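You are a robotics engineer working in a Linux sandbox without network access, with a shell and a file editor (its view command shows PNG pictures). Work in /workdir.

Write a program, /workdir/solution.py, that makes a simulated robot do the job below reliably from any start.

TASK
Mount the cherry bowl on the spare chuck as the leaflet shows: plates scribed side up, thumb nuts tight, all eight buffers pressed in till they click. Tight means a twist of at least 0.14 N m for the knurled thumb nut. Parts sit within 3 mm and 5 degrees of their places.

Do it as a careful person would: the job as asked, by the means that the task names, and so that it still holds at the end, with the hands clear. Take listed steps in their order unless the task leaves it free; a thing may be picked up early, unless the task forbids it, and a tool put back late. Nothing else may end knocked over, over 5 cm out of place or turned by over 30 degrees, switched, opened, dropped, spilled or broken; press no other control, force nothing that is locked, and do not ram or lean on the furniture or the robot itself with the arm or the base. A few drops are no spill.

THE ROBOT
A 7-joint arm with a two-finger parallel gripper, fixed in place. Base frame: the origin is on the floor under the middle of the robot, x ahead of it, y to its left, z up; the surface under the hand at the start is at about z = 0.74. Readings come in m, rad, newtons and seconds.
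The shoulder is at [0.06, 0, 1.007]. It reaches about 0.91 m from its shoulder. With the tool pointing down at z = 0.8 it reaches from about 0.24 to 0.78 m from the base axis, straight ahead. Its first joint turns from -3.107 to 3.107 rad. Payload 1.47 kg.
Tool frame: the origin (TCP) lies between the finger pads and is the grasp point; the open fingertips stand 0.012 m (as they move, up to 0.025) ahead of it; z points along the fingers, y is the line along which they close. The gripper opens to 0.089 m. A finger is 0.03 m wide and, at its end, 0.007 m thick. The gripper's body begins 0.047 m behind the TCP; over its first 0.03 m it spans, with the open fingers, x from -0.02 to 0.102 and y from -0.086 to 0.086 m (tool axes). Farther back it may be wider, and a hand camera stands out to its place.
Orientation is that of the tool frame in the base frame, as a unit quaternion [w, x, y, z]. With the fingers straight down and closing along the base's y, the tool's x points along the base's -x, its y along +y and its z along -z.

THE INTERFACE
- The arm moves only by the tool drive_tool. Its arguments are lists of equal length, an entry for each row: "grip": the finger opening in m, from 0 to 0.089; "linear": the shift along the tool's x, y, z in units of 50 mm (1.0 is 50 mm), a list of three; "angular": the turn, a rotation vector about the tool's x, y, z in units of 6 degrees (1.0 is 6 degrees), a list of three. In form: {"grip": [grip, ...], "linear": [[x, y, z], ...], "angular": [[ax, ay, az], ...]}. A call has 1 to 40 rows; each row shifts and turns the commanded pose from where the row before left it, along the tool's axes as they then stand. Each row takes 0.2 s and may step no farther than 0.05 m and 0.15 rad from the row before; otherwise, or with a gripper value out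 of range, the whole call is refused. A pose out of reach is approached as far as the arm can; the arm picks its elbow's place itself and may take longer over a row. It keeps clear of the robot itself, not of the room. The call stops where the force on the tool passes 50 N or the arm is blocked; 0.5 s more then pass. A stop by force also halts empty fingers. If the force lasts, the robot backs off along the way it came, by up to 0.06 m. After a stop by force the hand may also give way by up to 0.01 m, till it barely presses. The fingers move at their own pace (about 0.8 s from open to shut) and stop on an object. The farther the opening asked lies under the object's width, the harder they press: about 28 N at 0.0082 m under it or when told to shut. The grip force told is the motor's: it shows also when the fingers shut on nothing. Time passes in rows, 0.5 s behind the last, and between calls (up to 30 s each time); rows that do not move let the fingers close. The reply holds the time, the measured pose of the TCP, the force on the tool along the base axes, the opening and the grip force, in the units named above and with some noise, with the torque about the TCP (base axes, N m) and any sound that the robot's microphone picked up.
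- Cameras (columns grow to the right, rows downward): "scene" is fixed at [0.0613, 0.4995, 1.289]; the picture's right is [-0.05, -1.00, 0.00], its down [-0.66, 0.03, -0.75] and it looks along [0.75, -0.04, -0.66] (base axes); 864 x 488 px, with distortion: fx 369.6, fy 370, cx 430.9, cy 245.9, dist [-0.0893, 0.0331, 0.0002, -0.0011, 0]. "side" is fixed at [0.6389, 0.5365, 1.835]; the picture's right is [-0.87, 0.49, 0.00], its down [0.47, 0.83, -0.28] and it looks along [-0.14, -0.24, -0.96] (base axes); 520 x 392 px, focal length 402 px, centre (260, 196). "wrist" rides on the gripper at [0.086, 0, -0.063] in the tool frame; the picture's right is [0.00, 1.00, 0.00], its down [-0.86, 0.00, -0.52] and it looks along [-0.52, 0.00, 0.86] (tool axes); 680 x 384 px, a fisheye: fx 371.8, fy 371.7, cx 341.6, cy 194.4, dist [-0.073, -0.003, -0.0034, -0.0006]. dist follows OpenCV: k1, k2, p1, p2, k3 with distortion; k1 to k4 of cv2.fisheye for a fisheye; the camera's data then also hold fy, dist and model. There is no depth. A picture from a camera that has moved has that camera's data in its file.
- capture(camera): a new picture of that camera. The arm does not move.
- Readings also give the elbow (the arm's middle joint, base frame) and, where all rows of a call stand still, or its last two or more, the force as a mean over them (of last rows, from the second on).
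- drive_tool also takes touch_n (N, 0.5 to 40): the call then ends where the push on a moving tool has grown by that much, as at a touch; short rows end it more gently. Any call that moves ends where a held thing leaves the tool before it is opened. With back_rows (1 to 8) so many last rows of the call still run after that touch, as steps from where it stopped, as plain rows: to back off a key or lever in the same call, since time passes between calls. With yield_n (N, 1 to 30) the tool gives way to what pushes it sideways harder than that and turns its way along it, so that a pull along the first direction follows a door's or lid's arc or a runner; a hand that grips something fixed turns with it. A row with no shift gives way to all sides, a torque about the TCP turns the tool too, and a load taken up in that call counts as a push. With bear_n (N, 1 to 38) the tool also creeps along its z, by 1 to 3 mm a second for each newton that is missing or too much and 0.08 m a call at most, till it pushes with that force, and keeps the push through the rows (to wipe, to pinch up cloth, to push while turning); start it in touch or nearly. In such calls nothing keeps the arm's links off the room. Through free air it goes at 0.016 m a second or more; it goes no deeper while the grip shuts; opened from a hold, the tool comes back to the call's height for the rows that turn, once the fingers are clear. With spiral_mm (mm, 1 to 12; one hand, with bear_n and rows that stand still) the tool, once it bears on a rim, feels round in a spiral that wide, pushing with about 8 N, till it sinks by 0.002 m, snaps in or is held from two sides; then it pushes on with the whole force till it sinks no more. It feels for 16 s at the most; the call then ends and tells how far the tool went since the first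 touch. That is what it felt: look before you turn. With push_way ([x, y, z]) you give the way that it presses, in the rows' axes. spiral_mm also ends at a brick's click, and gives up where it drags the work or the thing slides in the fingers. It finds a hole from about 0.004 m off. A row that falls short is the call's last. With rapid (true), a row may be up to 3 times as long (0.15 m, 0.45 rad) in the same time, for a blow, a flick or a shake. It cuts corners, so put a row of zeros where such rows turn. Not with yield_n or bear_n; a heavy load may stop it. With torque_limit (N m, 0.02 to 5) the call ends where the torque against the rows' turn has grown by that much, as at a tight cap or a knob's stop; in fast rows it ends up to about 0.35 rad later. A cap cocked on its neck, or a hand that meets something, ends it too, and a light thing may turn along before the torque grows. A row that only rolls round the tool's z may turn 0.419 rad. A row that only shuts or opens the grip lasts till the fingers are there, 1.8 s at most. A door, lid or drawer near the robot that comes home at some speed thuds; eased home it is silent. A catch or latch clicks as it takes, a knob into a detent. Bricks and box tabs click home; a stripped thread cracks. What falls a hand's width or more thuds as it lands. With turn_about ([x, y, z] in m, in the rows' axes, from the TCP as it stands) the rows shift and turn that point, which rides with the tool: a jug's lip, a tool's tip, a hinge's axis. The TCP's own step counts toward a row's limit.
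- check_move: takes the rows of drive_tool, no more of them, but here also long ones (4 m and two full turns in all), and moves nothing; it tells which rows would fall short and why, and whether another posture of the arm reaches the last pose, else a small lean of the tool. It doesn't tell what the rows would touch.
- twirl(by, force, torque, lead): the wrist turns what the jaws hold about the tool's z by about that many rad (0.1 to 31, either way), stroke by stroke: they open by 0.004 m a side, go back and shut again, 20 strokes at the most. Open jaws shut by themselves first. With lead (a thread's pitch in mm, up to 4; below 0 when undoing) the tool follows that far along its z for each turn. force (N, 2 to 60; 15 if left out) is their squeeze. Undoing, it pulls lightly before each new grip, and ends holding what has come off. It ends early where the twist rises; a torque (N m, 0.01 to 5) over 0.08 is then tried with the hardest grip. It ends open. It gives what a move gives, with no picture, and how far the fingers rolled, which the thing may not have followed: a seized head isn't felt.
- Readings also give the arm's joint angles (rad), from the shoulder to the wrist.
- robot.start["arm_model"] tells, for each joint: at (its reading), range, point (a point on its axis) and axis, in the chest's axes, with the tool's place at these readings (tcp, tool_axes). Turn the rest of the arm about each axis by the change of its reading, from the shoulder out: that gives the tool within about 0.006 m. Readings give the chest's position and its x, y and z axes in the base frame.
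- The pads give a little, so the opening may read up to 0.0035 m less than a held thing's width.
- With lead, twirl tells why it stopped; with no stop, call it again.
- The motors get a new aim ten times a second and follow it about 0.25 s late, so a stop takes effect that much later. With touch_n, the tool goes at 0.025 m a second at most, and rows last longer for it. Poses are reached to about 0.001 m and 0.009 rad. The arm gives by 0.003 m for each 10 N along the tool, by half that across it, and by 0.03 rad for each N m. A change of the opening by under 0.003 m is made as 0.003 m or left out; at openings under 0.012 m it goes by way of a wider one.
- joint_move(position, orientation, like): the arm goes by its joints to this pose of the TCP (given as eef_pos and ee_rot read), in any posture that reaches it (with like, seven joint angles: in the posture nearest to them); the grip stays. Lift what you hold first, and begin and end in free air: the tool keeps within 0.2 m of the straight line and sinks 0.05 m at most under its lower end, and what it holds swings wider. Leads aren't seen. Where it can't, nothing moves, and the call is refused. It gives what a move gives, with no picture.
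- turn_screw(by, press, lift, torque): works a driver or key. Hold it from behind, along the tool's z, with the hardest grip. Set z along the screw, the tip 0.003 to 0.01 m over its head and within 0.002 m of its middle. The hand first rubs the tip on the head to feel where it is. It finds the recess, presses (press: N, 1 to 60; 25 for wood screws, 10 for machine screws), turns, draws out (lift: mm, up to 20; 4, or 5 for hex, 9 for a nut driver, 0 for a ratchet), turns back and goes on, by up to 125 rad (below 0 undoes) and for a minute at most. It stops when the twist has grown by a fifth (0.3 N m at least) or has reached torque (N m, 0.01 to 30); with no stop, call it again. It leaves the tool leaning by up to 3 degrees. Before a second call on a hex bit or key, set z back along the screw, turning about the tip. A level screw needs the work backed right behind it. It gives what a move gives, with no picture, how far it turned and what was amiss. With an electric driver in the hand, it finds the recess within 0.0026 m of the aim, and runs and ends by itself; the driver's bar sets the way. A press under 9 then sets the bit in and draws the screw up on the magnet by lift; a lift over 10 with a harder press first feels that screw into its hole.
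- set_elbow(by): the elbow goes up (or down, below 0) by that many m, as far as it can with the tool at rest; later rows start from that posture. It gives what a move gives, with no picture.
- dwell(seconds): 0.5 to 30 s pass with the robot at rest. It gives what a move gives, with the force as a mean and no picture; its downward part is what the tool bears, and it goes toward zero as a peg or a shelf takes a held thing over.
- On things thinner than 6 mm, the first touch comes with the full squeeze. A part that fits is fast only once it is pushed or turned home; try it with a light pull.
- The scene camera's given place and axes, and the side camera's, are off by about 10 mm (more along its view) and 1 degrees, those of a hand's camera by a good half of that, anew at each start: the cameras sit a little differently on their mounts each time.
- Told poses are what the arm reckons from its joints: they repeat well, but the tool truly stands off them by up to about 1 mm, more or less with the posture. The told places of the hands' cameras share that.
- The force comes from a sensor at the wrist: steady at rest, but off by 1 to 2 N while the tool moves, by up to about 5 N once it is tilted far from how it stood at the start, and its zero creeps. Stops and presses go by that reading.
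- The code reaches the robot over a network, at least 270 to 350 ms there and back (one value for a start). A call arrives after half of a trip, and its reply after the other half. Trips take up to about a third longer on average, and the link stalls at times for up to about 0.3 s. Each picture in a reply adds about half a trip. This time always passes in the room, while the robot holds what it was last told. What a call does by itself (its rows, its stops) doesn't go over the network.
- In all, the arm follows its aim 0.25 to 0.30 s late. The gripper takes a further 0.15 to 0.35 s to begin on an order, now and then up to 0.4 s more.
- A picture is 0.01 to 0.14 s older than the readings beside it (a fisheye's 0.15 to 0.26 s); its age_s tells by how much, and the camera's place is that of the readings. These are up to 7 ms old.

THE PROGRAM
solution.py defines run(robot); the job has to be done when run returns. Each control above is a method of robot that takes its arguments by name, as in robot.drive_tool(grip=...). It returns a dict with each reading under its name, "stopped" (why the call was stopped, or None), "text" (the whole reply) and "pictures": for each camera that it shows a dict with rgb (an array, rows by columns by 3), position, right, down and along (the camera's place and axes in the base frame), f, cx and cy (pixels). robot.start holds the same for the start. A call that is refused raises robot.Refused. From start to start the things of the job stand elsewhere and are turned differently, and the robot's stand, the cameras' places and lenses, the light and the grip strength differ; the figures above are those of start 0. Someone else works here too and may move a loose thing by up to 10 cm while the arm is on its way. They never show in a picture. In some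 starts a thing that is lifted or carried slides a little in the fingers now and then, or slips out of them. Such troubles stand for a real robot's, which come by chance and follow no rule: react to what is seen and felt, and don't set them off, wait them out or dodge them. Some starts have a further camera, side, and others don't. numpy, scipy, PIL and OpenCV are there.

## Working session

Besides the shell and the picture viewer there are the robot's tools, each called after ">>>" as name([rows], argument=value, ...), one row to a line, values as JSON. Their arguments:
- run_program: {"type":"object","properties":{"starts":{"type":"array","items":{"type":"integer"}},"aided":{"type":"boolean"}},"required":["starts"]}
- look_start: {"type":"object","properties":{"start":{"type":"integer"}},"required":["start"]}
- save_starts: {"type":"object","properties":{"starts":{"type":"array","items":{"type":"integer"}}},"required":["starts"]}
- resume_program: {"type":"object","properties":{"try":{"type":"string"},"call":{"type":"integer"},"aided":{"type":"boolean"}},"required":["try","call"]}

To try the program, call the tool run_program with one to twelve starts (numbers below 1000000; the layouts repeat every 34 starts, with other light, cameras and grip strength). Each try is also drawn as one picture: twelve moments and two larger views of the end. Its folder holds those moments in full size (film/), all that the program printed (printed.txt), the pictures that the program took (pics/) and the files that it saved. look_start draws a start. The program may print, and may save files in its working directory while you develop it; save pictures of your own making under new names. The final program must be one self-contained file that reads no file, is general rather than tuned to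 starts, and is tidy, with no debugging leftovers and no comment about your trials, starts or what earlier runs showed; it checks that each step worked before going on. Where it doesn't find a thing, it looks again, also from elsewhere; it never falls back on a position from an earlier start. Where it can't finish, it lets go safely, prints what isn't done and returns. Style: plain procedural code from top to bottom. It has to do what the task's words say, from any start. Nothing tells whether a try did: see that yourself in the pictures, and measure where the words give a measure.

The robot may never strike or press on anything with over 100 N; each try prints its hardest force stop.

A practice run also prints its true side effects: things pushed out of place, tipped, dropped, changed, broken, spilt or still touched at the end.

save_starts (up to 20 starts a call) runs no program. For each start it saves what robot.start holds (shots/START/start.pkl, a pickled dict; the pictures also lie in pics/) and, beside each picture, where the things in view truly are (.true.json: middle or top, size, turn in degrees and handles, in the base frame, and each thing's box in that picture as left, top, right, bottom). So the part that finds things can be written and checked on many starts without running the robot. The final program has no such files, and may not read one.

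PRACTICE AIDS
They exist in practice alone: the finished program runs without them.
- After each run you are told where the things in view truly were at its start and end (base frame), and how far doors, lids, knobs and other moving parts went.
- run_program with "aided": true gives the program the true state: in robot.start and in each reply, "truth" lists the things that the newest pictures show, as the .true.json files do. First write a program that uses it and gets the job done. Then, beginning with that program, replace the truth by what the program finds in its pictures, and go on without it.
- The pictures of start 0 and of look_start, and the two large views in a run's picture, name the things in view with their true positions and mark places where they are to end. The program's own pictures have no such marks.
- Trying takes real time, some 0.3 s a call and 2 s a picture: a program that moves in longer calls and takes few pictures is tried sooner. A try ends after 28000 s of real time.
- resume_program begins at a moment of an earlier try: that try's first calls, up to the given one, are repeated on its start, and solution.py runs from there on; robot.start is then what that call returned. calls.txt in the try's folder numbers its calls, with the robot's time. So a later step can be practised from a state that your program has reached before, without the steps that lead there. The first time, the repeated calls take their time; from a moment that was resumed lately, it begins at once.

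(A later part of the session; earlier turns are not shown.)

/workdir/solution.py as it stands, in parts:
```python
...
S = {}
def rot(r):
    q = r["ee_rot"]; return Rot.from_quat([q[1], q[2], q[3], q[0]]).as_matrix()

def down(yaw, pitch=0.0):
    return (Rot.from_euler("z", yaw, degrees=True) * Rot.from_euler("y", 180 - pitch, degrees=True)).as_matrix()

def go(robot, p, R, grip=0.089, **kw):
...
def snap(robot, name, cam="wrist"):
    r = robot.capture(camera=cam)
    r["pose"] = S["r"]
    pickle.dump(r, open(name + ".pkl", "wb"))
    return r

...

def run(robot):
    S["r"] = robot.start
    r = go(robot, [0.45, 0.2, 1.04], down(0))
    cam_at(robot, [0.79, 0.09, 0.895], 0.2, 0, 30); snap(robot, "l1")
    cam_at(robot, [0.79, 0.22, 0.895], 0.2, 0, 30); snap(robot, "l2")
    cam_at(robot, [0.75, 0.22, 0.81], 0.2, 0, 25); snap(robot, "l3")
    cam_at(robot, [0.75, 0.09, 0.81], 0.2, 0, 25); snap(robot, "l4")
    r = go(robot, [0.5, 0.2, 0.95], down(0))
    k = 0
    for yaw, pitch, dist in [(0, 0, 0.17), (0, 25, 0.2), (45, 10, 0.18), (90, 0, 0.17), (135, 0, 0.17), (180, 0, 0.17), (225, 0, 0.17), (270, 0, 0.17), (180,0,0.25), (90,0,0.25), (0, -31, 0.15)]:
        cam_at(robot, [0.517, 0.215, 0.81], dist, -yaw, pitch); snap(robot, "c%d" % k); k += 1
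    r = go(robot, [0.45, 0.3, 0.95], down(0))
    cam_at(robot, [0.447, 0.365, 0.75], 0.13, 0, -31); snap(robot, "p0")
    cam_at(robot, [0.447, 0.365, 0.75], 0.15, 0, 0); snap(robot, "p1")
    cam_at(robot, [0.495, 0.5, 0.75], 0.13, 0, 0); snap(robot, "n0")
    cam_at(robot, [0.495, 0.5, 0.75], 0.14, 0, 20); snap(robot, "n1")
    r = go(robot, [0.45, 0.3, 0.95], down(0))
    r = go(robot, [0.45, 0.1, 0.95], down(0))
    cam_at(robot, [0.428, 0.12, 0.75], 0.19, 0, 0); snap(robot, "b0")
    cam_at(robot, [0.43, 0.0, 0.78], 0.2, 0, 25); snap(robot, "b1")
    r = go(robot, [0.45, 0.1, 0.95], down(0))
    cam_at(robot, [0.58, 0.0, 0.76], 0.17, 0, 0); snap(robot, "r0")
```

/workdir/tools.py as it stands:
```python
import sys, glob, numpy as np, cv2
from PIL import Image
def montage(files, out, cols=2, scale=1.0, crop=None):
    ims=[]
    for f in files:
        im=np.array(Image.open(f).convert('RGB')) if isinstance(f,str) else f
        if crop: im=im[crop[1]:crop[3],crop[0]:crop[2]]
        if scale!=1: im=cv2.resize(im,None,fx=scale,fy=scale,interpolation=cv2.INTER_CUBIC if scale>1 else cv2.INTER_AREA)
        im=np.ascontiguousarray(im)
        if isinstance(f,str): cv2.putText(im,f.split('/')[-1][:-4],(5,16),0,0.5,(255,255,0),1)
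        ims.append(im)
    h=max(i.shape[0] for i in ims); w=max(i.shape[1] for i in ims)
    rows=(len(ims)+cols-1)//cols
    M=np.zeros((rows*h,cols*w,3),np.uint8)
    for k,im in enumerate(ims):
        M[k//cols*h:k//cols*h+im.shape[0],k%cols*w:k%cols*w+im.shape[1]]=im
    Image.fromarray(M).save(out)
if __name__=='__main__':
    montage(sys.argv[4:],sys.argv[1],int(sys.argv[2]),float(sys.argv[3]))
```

View /workdir/tmp/m.png

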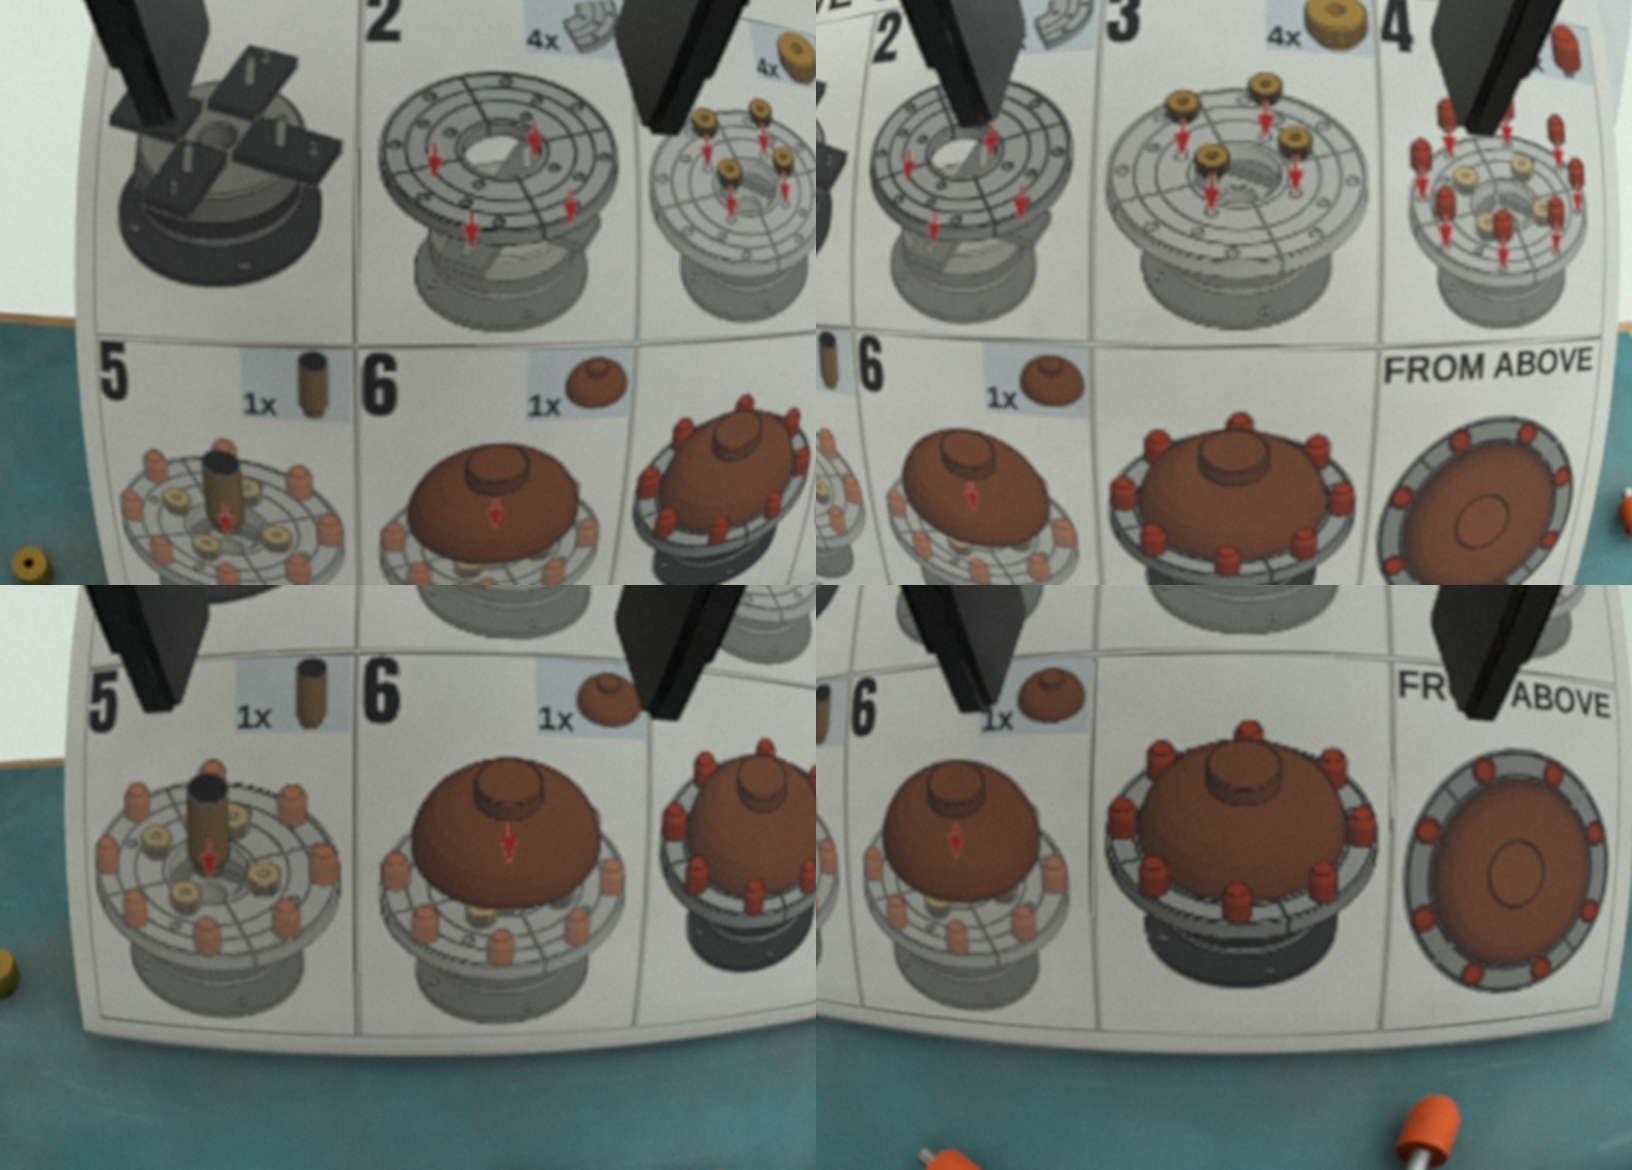

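View /workdir/tmp/m2.png

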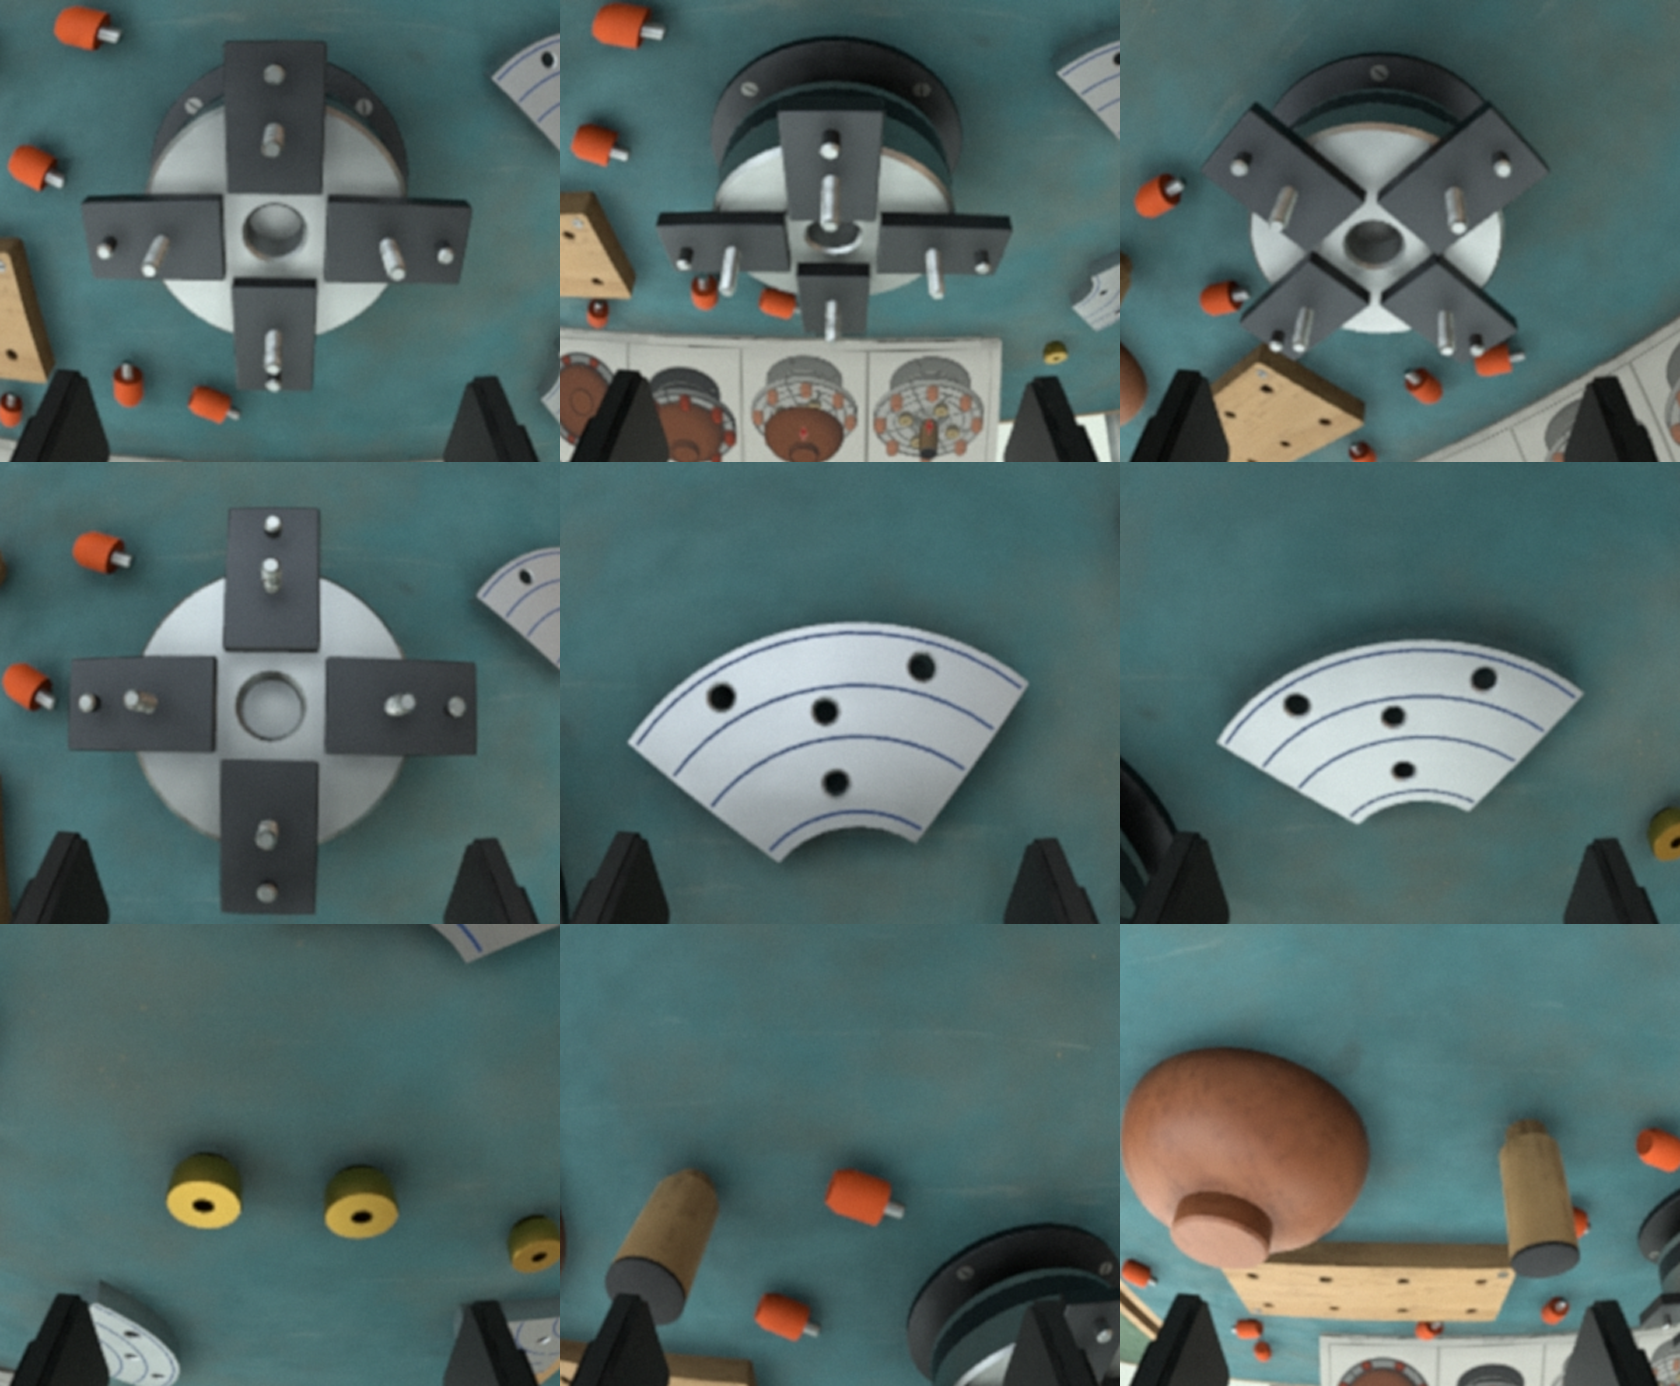

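```bash
cd /workdir; python3 - <<'EOF'
import pickle, numpy as np
from scipy.spatial.transform import Rotation as Rot
np.set_printoptions(precision=4,suppress=True,linewidth=200)
for i in list(range(0,34,4)):
    s=pickle.load(open(f'shots/{i}/start.pkl','rb')); w=s['pictures']['wrist']; m=s['arm_model']
    R=np.array(m['tool_axes']).T; p=np.array(s['eef_pos'])
    print(i,R.T@(w['position']-p),R.T@w['along'],R.T@w['right'],w['f'],w['cx'],w['cy'],w['dist'],w['rgb'].shape)
for n in ['c0','c1','c2','c3','c4','c5','c10']:
    r=pickle.load(open(f'runs/004_start0/{n}.pkl','rb')); w=r['pictures']['wrist']; s=r['pose']
    q=s['ee_rot']; R=Rot.from_quat(q[1:]+q[:1]).as_matrix(); p=np.array(s['eef_pos'])
    print(n,R.T@(w['position']-p),R.T@w['along'],R.T@w['right'],w['age_s'])
EOF
python3 - <<'EOF'
s=open('/workdir/solution.py').read()
s=s[:s.index('def run(robot)')]
s+='''
def step(robot, d, grip=0.089, n=1, **kw):
    r0 = S["r"]
    r = robot.drive_tool(grip=[grip] * n, linear=[(rot(r0).T @ np.array(d) / 50 / n).tolist()] * n, angular=[[0, 0, 0]] * n, **kw)
    S["r"] = r
    print("step", d, (1000 * (np.array(r["eef_pos"]) - r0["eef_pos"])).round(1), r["eef_pos"], r["ee_rot"], r["stopped"], r["contact_force"], r["finger_gap"], r["time"])
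    return r

def run(robot):
    S["r"] = robot.start
    go(robot, [0.36, 0.25, 0.9], down(0))
    for d in [[0,0,0],[0,0,0],[0.3,0,0],[0.3,0,0],[0.3,0,0],[0,1,0],[0,-1,0],[0,0,0],[20,0,0],[0,0,0],[-20,0,0],[0,0,0],[0,0,-100],[0,0,0]]:
        step(robot, d, n=3)
    r = robot.dwell(seconds=1); print(r["text"])
    r = robot.check_move(grip=[0.089]*2, linear=[[-8,0,0],[-4,0,0]], angular=[[0,0,0]]*2); print(r)
    for g in (0.089, 0.06, 0.04, 0.02, 0.0):
        step(robot, [0,0,0], g, n=2)
        snap(robot, "g%d" % (g*1000))
        r = step(robot, [0,0,-40], g, n=20, touch_n=2)
        if g == 0: print(r["text"])
        r = step(robot, [0,0,0], g, n=3)
        step(robot, [0,0,20], g, n=2)
'''
open('/workdir/solution.py','w').write(s)
EOF
```

```text
0 [ 0.0869 -0.0003 -0.0629] [-0.5168 -0.0009  0.8561] [0.0001 1.     0.0011] 371.8 341.6 194.4 [-0.073  -0.003  -0.0034 -0.0006] (384, 680, 3)
4 [ 0.0851 -0.0004 -0.063 ] [-0.5182  0.0016  0.8553] [ 0.0028  1.     -0.0003] 371.8 341.6 194.4 [-0.073  -0.003  -0.0034 -0.0006] (384, 680, 3)
8 [ 0.0869  0.0007 -0.0631] [-0.5167  0.0005  0.8561] [0.0022 1.     0.0007] 371.8 341.6 194.4 [-0.073  -0.003  -0.0034 -0.0006] (384, 680, 3)
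12 [ 0.0866 -0.0006 -0.0629] [-0.5155 -0.0009  0.8569] [-0.0006  1.      0.0008] 371.8 341.6 194.4 [-0.073  -0.003  -0.0034 -0.0006] (384, 680, 3)
16 [ 0.0865 -0.001  -0.0633] [-0.5159 -0.0007  0.8567] [-0.0006  1.      0.0005] 371.8 341.6 194.4 [-0.073  -0.003  -0.0034 -0.0006] (384, 680, 3)
20 [ 0.0857 -0.0004 -0.0631] [-0.5172 -0.0001  0.856 ] [0.0002 1.     0.0002] 371.8 341.6 194.4 [-0.073  -0.003  -0.0034 -0.0006] (384, 680, 3)
24 [ 0.087   0.0002 -0.0629] [-0.5166 -0.0008  0.8563] [-0.0012  1.      0.0001] 371.8 341.6 194.4 [-0.073  -0.003  -0.0034 -0.0006] (384, 680, 3)
28 [ 0.0853  0.0005 -0.0632] [-0.5163  0.0002  0.8564] [0.0013 1.     0.0006] 371.8 341.6 194.4 [-0.073  -0.003  -0.0034 -0.0006] (384, 680, 3)
32 [ 0.0851 -0.0001 -0.0631] [-0.5177  0.0003  0.8555] [0.0008 1.     0.0001] 371.8 341.6 194.4 [-0.073  -0.003  -0.0034 -0.0006] (384, 680, 3)
c0 [ 0.0867 -0.0003 -0.0632] [-0.5175 -0.0012  0.8557] [0.0011 1.     0.002 ] 0.167
c1 [ 0.0865 -0.0001 -0.0638] [-0.5139 -0.0015  0.8578] [-0.0004  1.      0.0014] 0.162
c2 [ 0.0863 -0.0021 -0.063 ] [-0.5181  0.0017  0.8552] [ 0.0009  1.     -0.0013] 0.189
c3 [ 0.086  -0.0015 -0.062 ] [-0.5189  0.001   0.8548] [0.002 1.    0.   ] 0.173
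c4 [ 0.0853 -0.0005 -0.0631] [-0.5175  0.002   0.8557] [ 0.0009  1.     -0.0018] 0.174
c5 [ 0.0855  0.0003 -0.063 ] [-0.5178  0.0021  0.8555] [ 0.0019  1.     -0.0013] 0.174
c10 [ 0.0869 -0.0003 -0.0631] [-0.5175 -0.0034  0.8557] [-0.0031  1.      0.0021] 0.17
```

>>> run_program(starts=[0])

```text
start 0: the program ran to its end; ended at 69 s after 42 calls; force stops 0; side effects: none; picture: runs/005_start0/film.png
truly, at the start (base frame, m): quarter plate middle [0.447, 0.365, 0.746], turned -171.0 degrees; quarter plate middle [0.621, 0.415, 0.746], turned 91.0 degrees; quarter plate middle [0.382, 0.524, 0.746], turned 170.0 degrees; quarter plate middle [0.616, 0.629, 0.746], turned -44.0 degrees; padded support plug middle [0.429, 0.058, 0.775], turned 59.0 degrees; upturned cherry bowl middle [0.442, -0.078, 0.769], turned -168.0 degrees; knurled thumb nut middle [0.493, 0.477, 0.747], turned 128.0 degrees; knurled thumb nut middle [0.725, 0.403, 0.747], turned 126.0 degrees; knurled thumb nut middle [0.498, 0.523, 0.747], turned 138.0 degrees; knurled thumb nut middle [0.522, 0.593, 0.747], turned -39.0 degrees; rubber buffer middle [0.494, 0.096, 0.749], turned -119.0 degrees; rubber buffer middle [0.642, 0.176, 0.749], turned -118.0 degrees; rubber buffer middle [0.626, 0.124, 0.749], turned -9.0 degrees; rubber buffer middle [0.662, 0.026, 0.749], turned -27.0 degrees; rubber buffer middle [0.428, 0.13, 0.749], turned -111.0 degrees; rubber buffer middle [0.586, -0.204, 0.749], turned -140.0 degrees
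truly, at the end (base frame, m): quarter plate middle [0.447, 0.365, 0.746], turned -171.0 degrees; quarter plate middle [0.621, 0.415, 0.746], turned 91.0 degrees; quarter plate middle [0.382, 0.524, 0.746], turned 170.0 degrees; quarter plate middle [0.616, 0.629, 0.746], turned -44.0 degrees; padded support plug middle [0.429, 0.058, 0.775], turned 59.0 degrees; upturned cherry bowl middle [0.442, -0.078, 0.769], turned -168.0 degrees; knurled thumb nut middle [0.493, 0.477, 0.747], turned 128.0 degrees; knurled thumb nut middle [0.725, 0.403, 0.747], turned 126.0 degrees; knurled thumb nut middle [0.498, 0.523, 0.747], turned 138.0 degrees; knurled thumb nut middle [0.522, 0.593, 0.747], turned -39.0 degrees; rubber buffer middle [0.494, 0.096, 0.749], turned -119.0 degrees; rubber buffer middle [0.642, 0.176, 0.749], turned -118.0 degrees; rubber buffer middle [0.626, 0.124, 0.749], turned -9.0 degrees; rubber buffer middle [0.662, 0.026, 0.749], turned -27.0 degrees; rubber buffer middle [0.428, 0.13, 0.749], turned -111.0 degrees; rubber buffer middle [0.586, -0.204, 0.749], turned -140.0 degrees
2506, 0.7611] [0.0, 0.0, 1.0, 0.0] None [0.0, 0.4, 0.4] 0.06 42.1
step [0, 0, 20] [-0.3 -1.  20.2] [0.3605, 0.2496, 0.7813] [0.001, 0.0, 1.0, 0.0] None [0.5, 0.4, 0.1] 0.06 43.4
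step [0, 0, 0] [-0.1  0.  -0.2] [0.3604, 0.2496, 0.7811] [0.0, 0.0, 1.0, 0.0] None [0.1, 0.3, 0.2] 0.04 45.3
step [0, 0, -40] [  0.4   0.3 -16.8] [0.3608, 0.2499, 0.7643] [0.0, 0.0, 1.0, 0.0] stopped in row 10: the force on the tool changed by as much as was asked; the commanded pose now lies on the row's line, as far along as the tool got [-0.1, 0.3, 0.6] 0.04 48.9
step [0, 0, 0] [-0.1 -0.1  0. ] [0.3607, 0.2498, 0.7643] [0.0, 0.0, 1.0, 0.0] None [0.1, 0.3, 0.2] 0.04 50.4
step [0, 0, 20] [ 0.  -0.3 19.9] [0.3607, 0.2495, 0.7842] [0.0, 0.0, 1.0, 0.0] None [-0.1, 0.2, 0.0] 0.04 51.7
step [0, 0, 0] [ 0.1  0.1 -0.1] [0.3608, 0.2496, 0.7841] [0.0, 0.0, 1.0, 0.0] None [-0.1, 0.2, 0.2] 0.02 53.4
step [0, 0, -40] [  0.2   0.3 -18.9] [0.361, 0.2499, 0.7652] [0.0, 0.0, 1.0, 0.0] stopped in row 11: the force on the tool changed by as much as was asked; the commanded pose now lies on the row's line, as far along as the tool got [-0.1, 0.3, 1.1] 0.02 57.1
step [0, 0, 0] [0. 0. 0.] [0.361, 0.2499, 0.7652] [0.0, 0.0, 1.0, 0.0] None [0.0, 0.1, 0.4] 0.02 58.7
step [0, 0, 20] [-0.2 -0.2 19.6] [0.3608, 0.2497, 0.7848] [0.0, 0.0, 1.0, 0.0] None [0.1, 0.2, 0.3] 0.02 60.0
step [0, 0, 0] [0.2 0.2 0.9] [0.361, 0.2499, 0.7857] [0.0, 0.0, 1.0, 0.0] None [-0.1, 0.3, 0.1] 0.0 61.7
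step [0, 0, -40] [ -0.1   0.2 -21.4] [0.3609, 0.2501, 0.7643] [0.0, 0.0, 1.0, 0.0] stopped in row 12: the force on the tool changed by as much as was asked; the commanded pose now lies on the row's line, as far along as the tool got [0.3, 0.1, 0.3] 0.0 65.8
time: 65.8
eef_pos: [0.3609, 0.2501, 0.7643]
ee_rot: [0.0, 0.0, 1.0, 0.0]
contact_force: [0.3, 0.1, 0.3]
moment: [0.01, 0.03, 0.01]
finger_gap: 0.0
gripper_force: 22.9
joint angles: [0.646, 0.161, 0.045, 2.539, -0.017, 0.442, -2.435]
elbow: [0.138, 0.061, 1.2881]
joints allow a turn about the tool's z of: [6.109, -0.698]
chest position: [-0.0, 0.0, 1.0071]
chest axes: [[1.0, 0.0, 0.0], [0.0, 1.0, 0.0], [0.0, 0.0, 1.0]]
stopped in row 12: the force on the tool changed by as much as was asked; the commanded pose now lies on the row's line, as far along as the tool got
step [0, 0, 0] [-0.1 -0.1  0. ] [0.3608, 0.25, 0.7643] [0.0, 0.0, 1.0, 0.0] None [0.2, -0.2, 0.2] 0.0 67.3
step [0, 0, 20] [-0.3  0.  20.2] [0.3605, 0.25, 0.7845] [0.001, 0.0, 1.0, 0.0] None [0.0, 0.2, 0.2] 0.0 68.6
```

```bash
cd /workdir; head -46 runs/005_start0/printed.txt | cut -c1-420; python3 -c "
import pickle, tools, numpy as np
L=lambda n: pickle.load(open('runs/005_start0/'+n+'.pkl','rb'))['pictures']['wrist']['rgb']
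tools.montage([(255*(L(n)[200:,100:580]/255)**0.6).astype('uint8') for n in ['g89','g60','g40','g20','g0']],'tmp/m.png',2,1.5)"
```

```text
go [0.36 0.25 0.9 ] [-0.2 -0.6  0.5] [-0.11  0.    0.  ] None [0.1, 0.1, 0.1] [0.689, -0.178, 0.005, 2.436, 0.002, 0.881, -2.449]
step [0, 0, 0] [0.  0.5 0.2] [0.3598, 0.2499, 0.9007] [0.0, 0.0, 1.0, 0.0] None [0.0, 0.2, 0.1] 0.0888 3.3
step [0, 0, 0] [ 0.  -0.1  0. ] [0.3598, 0.2498, 0.9007] [0.0, 0.0, 1.0, 0.0] None [-0.2, 0.2, 0.2] 0.0888 4.8
step [0.3, 0, 0] [ 0.3 -0.2 -1.1] [0.3601, 0.2496, 0.8996] [0.0, 0.0, 1.0, 0.0] None [-0.1, -0.1, -0.1] 0.0888 6.4
step [0.3, 0, 0] [0.  0.  0.1] [0.3601, 0.2496, 0.8997] [0.0, 0.0, 1.0, 0.0] None [-0.3, 0.3, 0.1] 0.0888 8.0
step [0.3, 0, 0] [0.9 0.  0. ] [0.361, 0.2496, 0.8997] [0.0, 0.0, 1.0, 0.0] None [0.0, 0.0, 0.1] 0.0888 9.5
step [0, 1, 0] [ 0.   1.2 -0.3] [0.361, 0.2508, 0.8994] [0.0, 0.0, 1.0, 0.0] None [-0.2, 0.1, 0.1] 0.0888 11.0
step [0, -1, 0] [ 0.  -1.3  0.2] [0.361, 0.2495, 0.8996] [0.0, 0.0, 1.0, 0.0] None [-0.3, -0.2, 0.2] 0.0888 12.5
step [0, 0, 0] [0.  0.1 0. ] [0.361, 0.2496, 0.8996] [0.0, 0.0, 1.0, 0.0] None [-0.2, 0.0, 0.3] 0.0888 14.0
step [20, 0, 0] [20.   0.4  0.5] [0.381, 0.25, 0.9001] [0.0, 0.001, 1.0, 0.0] None [0.1, -0.2, 0.0] 0.0888 15.5
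step [0, 0, 0] [-0.3  0.1  0. ] [0.3807, 0.2501, 0.9001] [0.0, 0.0, 1.0, 0.0] None [0.1, 0.0, 0.0] 0.0888 17.0
step [-20, 0, 0] [-20.    0.   -0.7] [0.3607, 0.2501, 0.8994] [0.001, 0.0, 1.0, 0.0] None [-0.2, 0.0, -0.2] 0.0888 18.5
step [0, 0, 0] [ 0.2 -0.1  0. ] [0.3609, 0.25, 0.8994] [0.0, 0.0, 1.0, 0.0] None [0.2, -0.2, -0.1] 0.0888 20.0
step [0, 0, -100] [  0.1   0.1 -99.4] [0.361, 0.2501, 0.8] [0.0, 0.0, 1.0, 0.0] None [-0.2, 0.1, 0.0] 0.0888 21.6
step [0, 0, 0] [-0.3 -0.3  0. ] [0.3607, 0.2498, 0.8] [0.0, 0.0, 1.0, 0.0] None [-0.1, 0.1, 0.1] 0.0888 23.1
time: 25.0
eef_pos: [0.3607, 0.2498, 0.8001]
ee_rot: [0.0, 0.0, 1.0, 0.0]
contact_force: [-0.1, 0.0, 0.1]
mean force: [-0.08, 0.02, 0.16]
moment: [0.01, -0.02, 0.0]
finger_gap: 0.0888
gripper_force: 0.0
joint angles: [0.679, 0.054, 0.014, 2.532, -0.002, 0.557, -2.447]
elbow: [0.1132, 0.043, 1.297]
chest position: [-0.0, 0.0, 1.0071]
chest axes: [[1.0, 0.0, 0.0], [0.0, 1.0, 0.0], [0.0, 0.0, 1.0]]
{'stopped': None, 'text': 'would fall short: row 1, 2 (row 1: the arm is stretched; short by 0.021 m and 0.0 rad; no clear posture reaches the last pose from here)', 'would fall short': 'row 1, 2 (row 1: the arm is stretched; short by 0.021 m and 0.0 rad; no clear posture reaches the last pose from here)', 'pictures': {}}
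step [0, 0, 0] [0.  0.  0.1] [0.3607, 0.2498, 0.8001] [0.0, 0.0, 1.0, 0.0] None [-0.1, -0.1, 0.2] 0.0888 26.7
step [0, 0, -40] [  0.    0.3 -40. ] [0.3607, 0.2501, 0.7601] [0.0, 0.0, 1.0, 0.0] None [-0.1, 0.0, 0.3] 0.0888 32.2
step [0, 0, 0] [0.1 0.  0.1] [0.3608, 0.2501, 0.7602] [0.0, 0.0, 1.0, 0.0] None [-0.1, 0.0, 0.1] 0.0888 33.6
step [0, 0, 20] [-0.6 -0.2 19.7] [0.3602, 0.2499, 0.7799] [0.0, 0.0, 1.0, 0.0] None [0.1, 0.1, 0.2] 0.0888 35.0
step [0, 0, 0] [0.3 0.1 0. ] [0.3605, 0.25, 0.7799] [0.0, 0.0, 1.0, 0.0] None [-0.1, 0.0, 0.0] 0.06 36.7
step [0, 0, -40] [  0.3   0.6 -18.8] [0.3608, 0.2506, 0.7611] [0.0, 0.0, 1.0, 0.0] stopped in row 11: the force on the tool changed by as much as was asked; the commanded pose now lies on the row's line, as far along as the tool got [0.0, 0.2, 0.6] 0.06 40.5
step [0, 0, 0] [0. 0. 0.] [0.3608, 0.2506, 0.7611] [0.0, 0.0, 1.0, 0.0] None [0.0, 0.4, 0.4] 0.06 42.1
step [0, 0, 20] [-0.3 -1.  20.2] [0.3605, 0.2496, 0.7813] [0.001, 0.0, 1.0, 0.0] None [0.5, 0.4, 0.1] 0.06 43.4
step [0, 0, 0] [-0.1  0.  -0.2] [0.3604, 0.2496, 0.7811] [0.0, 0.0, 1.0, 0.0] None [0.1, 0.3, 0.2] 0.04 45.3
step [0, 0, -40] [  0.4   0.3 -16.8] [0.3608, 0.2499, 0.7643] [0.0, 0.0, 1.0, 0.0] stopped in row 10: the force on the tool changed by as much as was asked; the commanded pose now lies on the row's line, as far along as the tool got [-0.1, 0.3, 0.6] 0.04 48.9
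step [0, 0, 0] [-0.1 -0.1  0. ] [0.3607, 0.2498, 0.7643] [0.0, 0.0, 1.0, 0.0] None [0.1, 0.3, 0.2] 0.04 50.4
step [0, 0, 20] [ 0.  -0.3 19.9] [0.3607, 0.2495, 0.7842] [0.0, 0.0, 1.0, 0.0] None [-0.1, 0.2, 0.0] 0.04 51.7
step [0, 0, 0] [ 0.1  0.1 -0.1] [0.3608, 0.2496, 0.7841] [0.0, 0.0, 1.0, 0.0] None [-0.1, 0.2, 0.2] 0.02 53.4
step [0, 0, -40] [  0.2   0.3 -18.9] [0.361, 0.2499, 0.7652] [0.0, 0.0, 1.0, 0.0] stopped in row 11: the force on the tool changed by as much as was asked; the commanded pose now lies on the row's line, as far along as the tool got [-0.1, 0.3, 1.1] 0.02 57.1
step [0, 0, 0] [0. 0. 0.] [0.361, 0.2499, 0.7652] [0.0, 0.0, 1.0, 0.0] None [0.0, 0.1, 0.4] 0.02 58.7
step [0, 0, 20] [-0.2 -0.2 19.6] [0.3608, 0.2497, 0.7848] [0.0, 0.0, 1.0, 0.0] None [0.1, 0.2, 0.3] 0.02 60.0
step [0, 0, 0] [0.2 0.2 0.9] [0.361, 0.2499, 0.7857] [0.0, 0.0, 1.0, 0.0] None [-0.1, 0.3, 0.1] 0.0 61.7
step [0, 0, -40] [ -0.1   0.2 -21.4] [0.3609, 0.2501, 0.7643] [0.0, 0.0, 1.0, 0.0] stopped in row 12: the force on the tool changed by as much as was asked; the commanded pose now lies on the row's line, as far along as the tool got [0.3, 0.1, 0.3] 0.0 65.8
```

View /workdir/tmp/m.png

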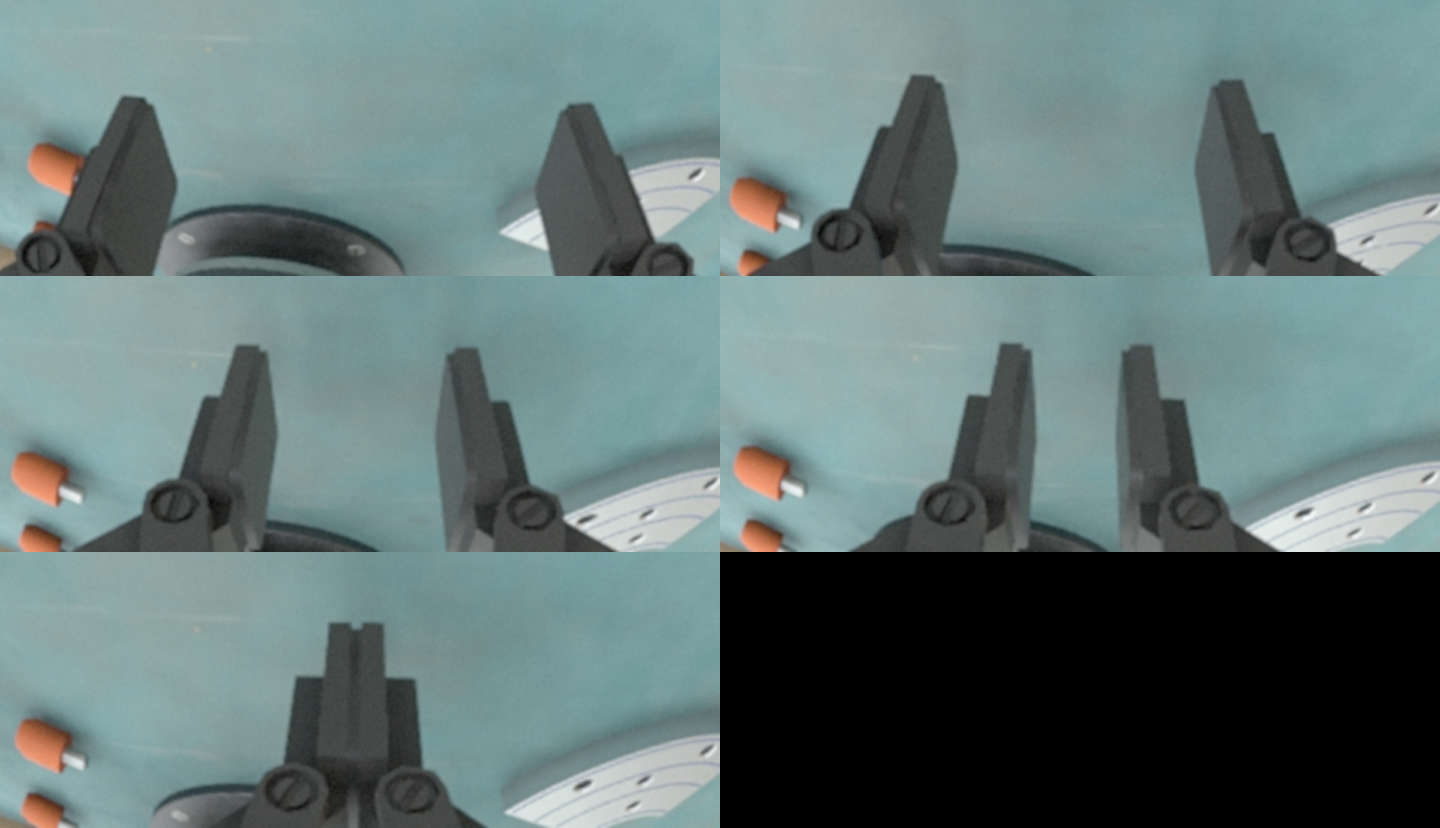

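```bash
cd /workdir; mkdir -p dev; cat > dev/cam.py <<'EOF'
import numpy as np, cv2, pickle
from scipy.spatial.transform import Rotation as Rot
np.set_printoptions(precision=4,suppress=True,linewidth=200)
def load(f):
    r=pickle.load(open(f,'rb')); return r['pictures']['wrist']
def pose(w,m=np.zeros(6)):
    R=np.array([w['right'],w['down'],w['along']],float).T
    u,_,vt=np.linalg.svd(R); R=u@vt
    return np.array(w['position'])+R@m[:3], R@Rot.from_rotvec(m[3:6]).as_matrix()
def project(w,P,m=np.zeros(6)):
    c,R=pose(w,m); X=(np.asarray(P)-c)@R
    r=np.hypot(X[...,0],X[...,1])+1e-12; t=np.arctan2(r,X[...,2]); k=w['dist']; t2=t*t
    d=t*(1+t2*(k[0]+t2*(k[1]+t2*(k[2]+t2*k[3]))))/r
    return np.stack([w['f']*X[...,0]*d+w['cx'],w['fy']*X[...,1]*d+w['cy']],-1)
def ortho(w,c,half,res,z,m=np.zeros(6)):
    g=np.arange(-half,half,res); X,Y=np.meshgrid(c[0]+g,c[1]-g)
    uv=project(w,np.stack([X,Y,np.full_like(X,z)],-1),m).astype('float32')
    return cv2.remap(w['rgb'],uv[...,0],uv[...,1],cv2.INTER_CUBIC)
EOF
python3 - <<'EOF'
import sys; sys.path.insert(0,'dev')
from cam import *
import tools
for n in ['g89','g60','g40','g20','g0']:
    r=pickle.load(open(f'runs/005_start0/{n}.pkl','rb')); w=r['pictures']['wrist']; s=r['pose']
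    q=s['ee_rot']; R=Rot.from_quat(q[1:]+q[:1]).as_matrix(); p=np.array(s['eef_pos'])
    print(n,R.T@(w['position']-p),R.T@w['along'],R.T@w['right'],w['age_s'])
ims=[ortho(load(f'runs/004_start0/c{i}.pkl'),(0.517,0.215),0.1,0.0004,0.80) for i in (0,3,5,7,10,1)]
tools.montage(ims,'tmp/m.png',3,1)
EOF
```

```text
g89 [ 0.0869 -0.0004 -0.063 ] [-0.5166 -0.0011  0.8562] [-0.0005  1.      0.0009] 0.194
g60 [ 0.0867 -0.0006 -0.0627] [-0.5172 -0.0009  0.856 ] [-0.0002  1.      0.0009] 0.188
g40 [ 0.0866 -0.0003 -0.0628] [-0.5171 -0.0009  0.8559] [-0.0005  1.      0.0009] 0.192
g20 [ 0.087  -0.0004 -0.0629] [-0.517  -0.0007  0.856 ] [-0.0005  1.      0.0006] 0.165
g0 [ 0.087  -0.0005 -0.0629] [-0.5173 -0.0007  0.8558] [-0.0005  1.      0.0005] 0.178
```

View /workdir/tmp/m.png

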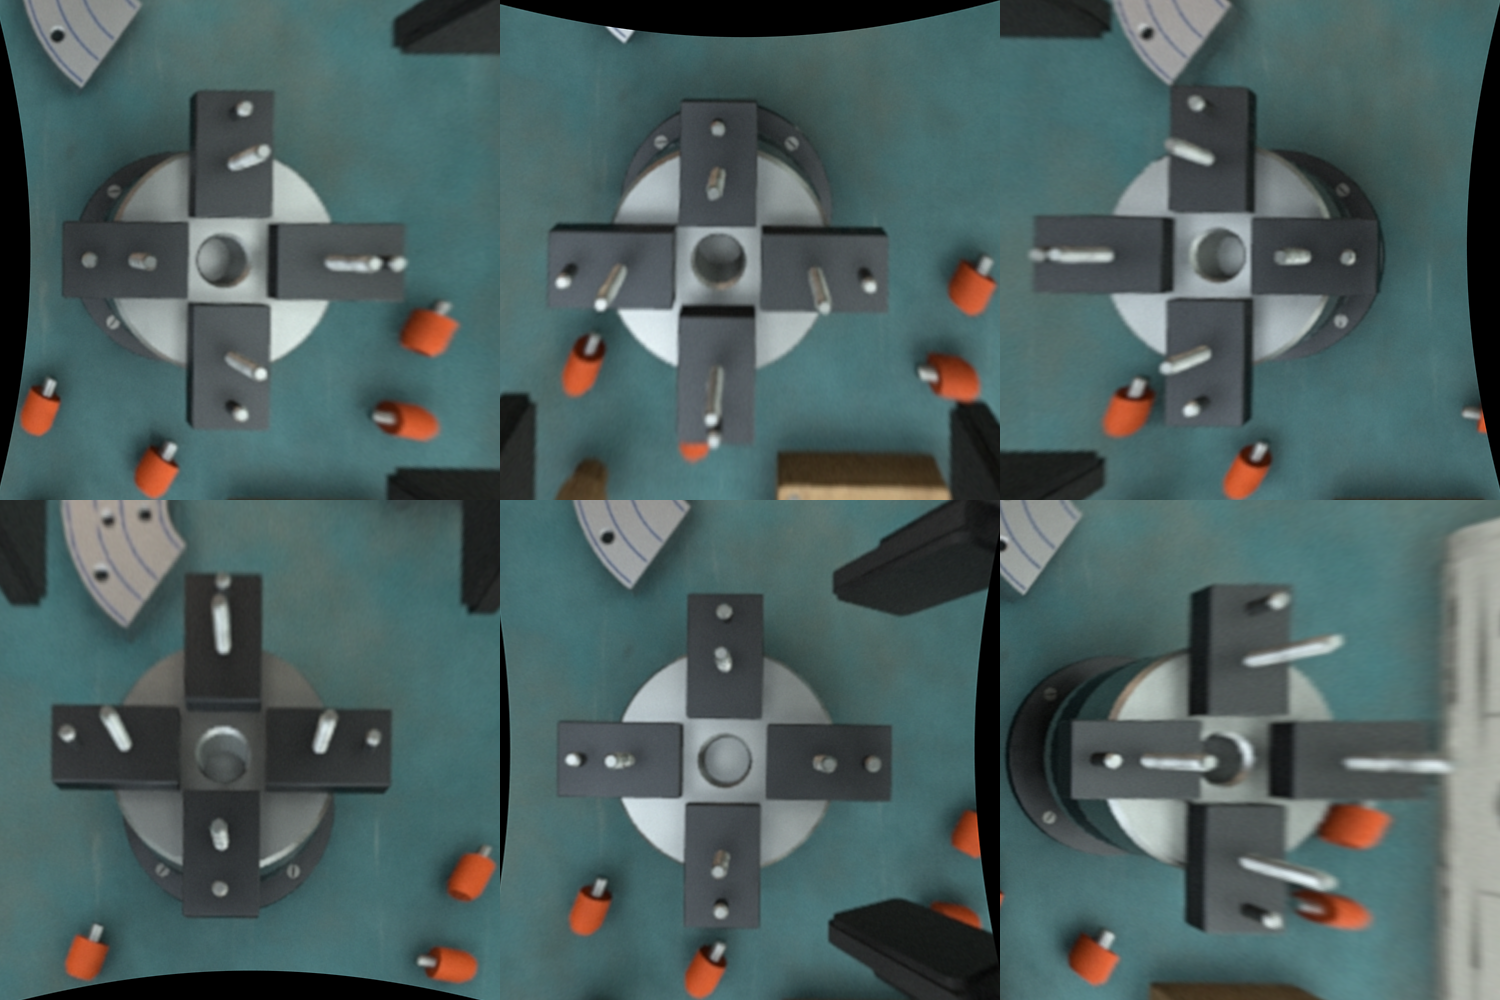

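```bash
cd /workdir; python3 - <<'EOF'
import sys; sys.path.insert(0,'dev')
from cam import *
import tools
ims=[]
for i in range(34):
    s=pickle.load(open(f'shots/{i}/start.pkl','rb')); w=s['pictures']['scene']
    p=np.array(s['eef_pos']); c,R=pose(w)
    def pr(P):
        X=(P-c)@R
        K=np.array([[w['f'],0,w['cx']],[0,w['fy'],w['cy']],[0,0,1]])
        return cv2.projectPoints(X.reshape(-1,3),np.zeros(3),np.zeros(3),K,w['dist'])[0].reshape(P.shape[:-1]+(2,)).astype('float32'), X[...,2]
    uv,d=pr(np.array([p,p+[0,0,0.2]]))
    v=(c-p); v/=np.linalg.norm(v)
    if (uv[:,0]>30).all() and (uv[:,0]<830).all() and (uv[:,1]>10).all() and (uv[:,1]<480).all() and abs(v[2])<0.7:
        print(i,d,v)
        ax=0 if abs(v[1])>abs(v[0]) else 1
        a,z=np.meshgrid(np.arange(-0.14,0.14,0.0007),np.arange(0.3,-0.04,-0.0007))
        P=np.zeros(a.shape+(3,))+p; P[...,ax]+=a; P[...,2]+=z
        uv,_=pr(P); im=cv2.remap(w['rgb'],uv[...,0],uv[...,1],cv2.INTER_CUBIC)
        for k in range(-10,11,5): cv2.line(im,(int((k/100+0.14)/0.0007),0),(int((k/100+0.14)/0.0007),500),(255,0,0),1)
        for k in range(0,30,5): cv2.line(im,(0,int((0.3-k/100)/0.0007)),(500,int((0.3-k/100)/0.0007)),(255,0,0),1)
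        cv2.putText(im,'%d ax%d'%(i,ax),(5,20),0,0.7,(255,255,0),2); ims.append(im)
tools.montage(ims[:8],'tmp/m.png',4,1)
EOF
```

```text
1 [0.6769 0.5151] [-0.2662  0.8108  0.5212]
4 [0.7632 0.6514] [-0.4696  0.8532  0.227 ]
6 [0.7975 0.6915] [-0.4777 -0.8142  0.33  ]
11 [0.7003 0.5538] [-0.4716  0.7106  0.5221]
12 [0.915  0.8044] [-0.1889 -0.949   0.2524]
17 [0.5753 0.5042] [-0.2766 -0.9106  0.307 ]
33 [0.5342 0.3539] [-0.3375  0.6767  0.6544]
```

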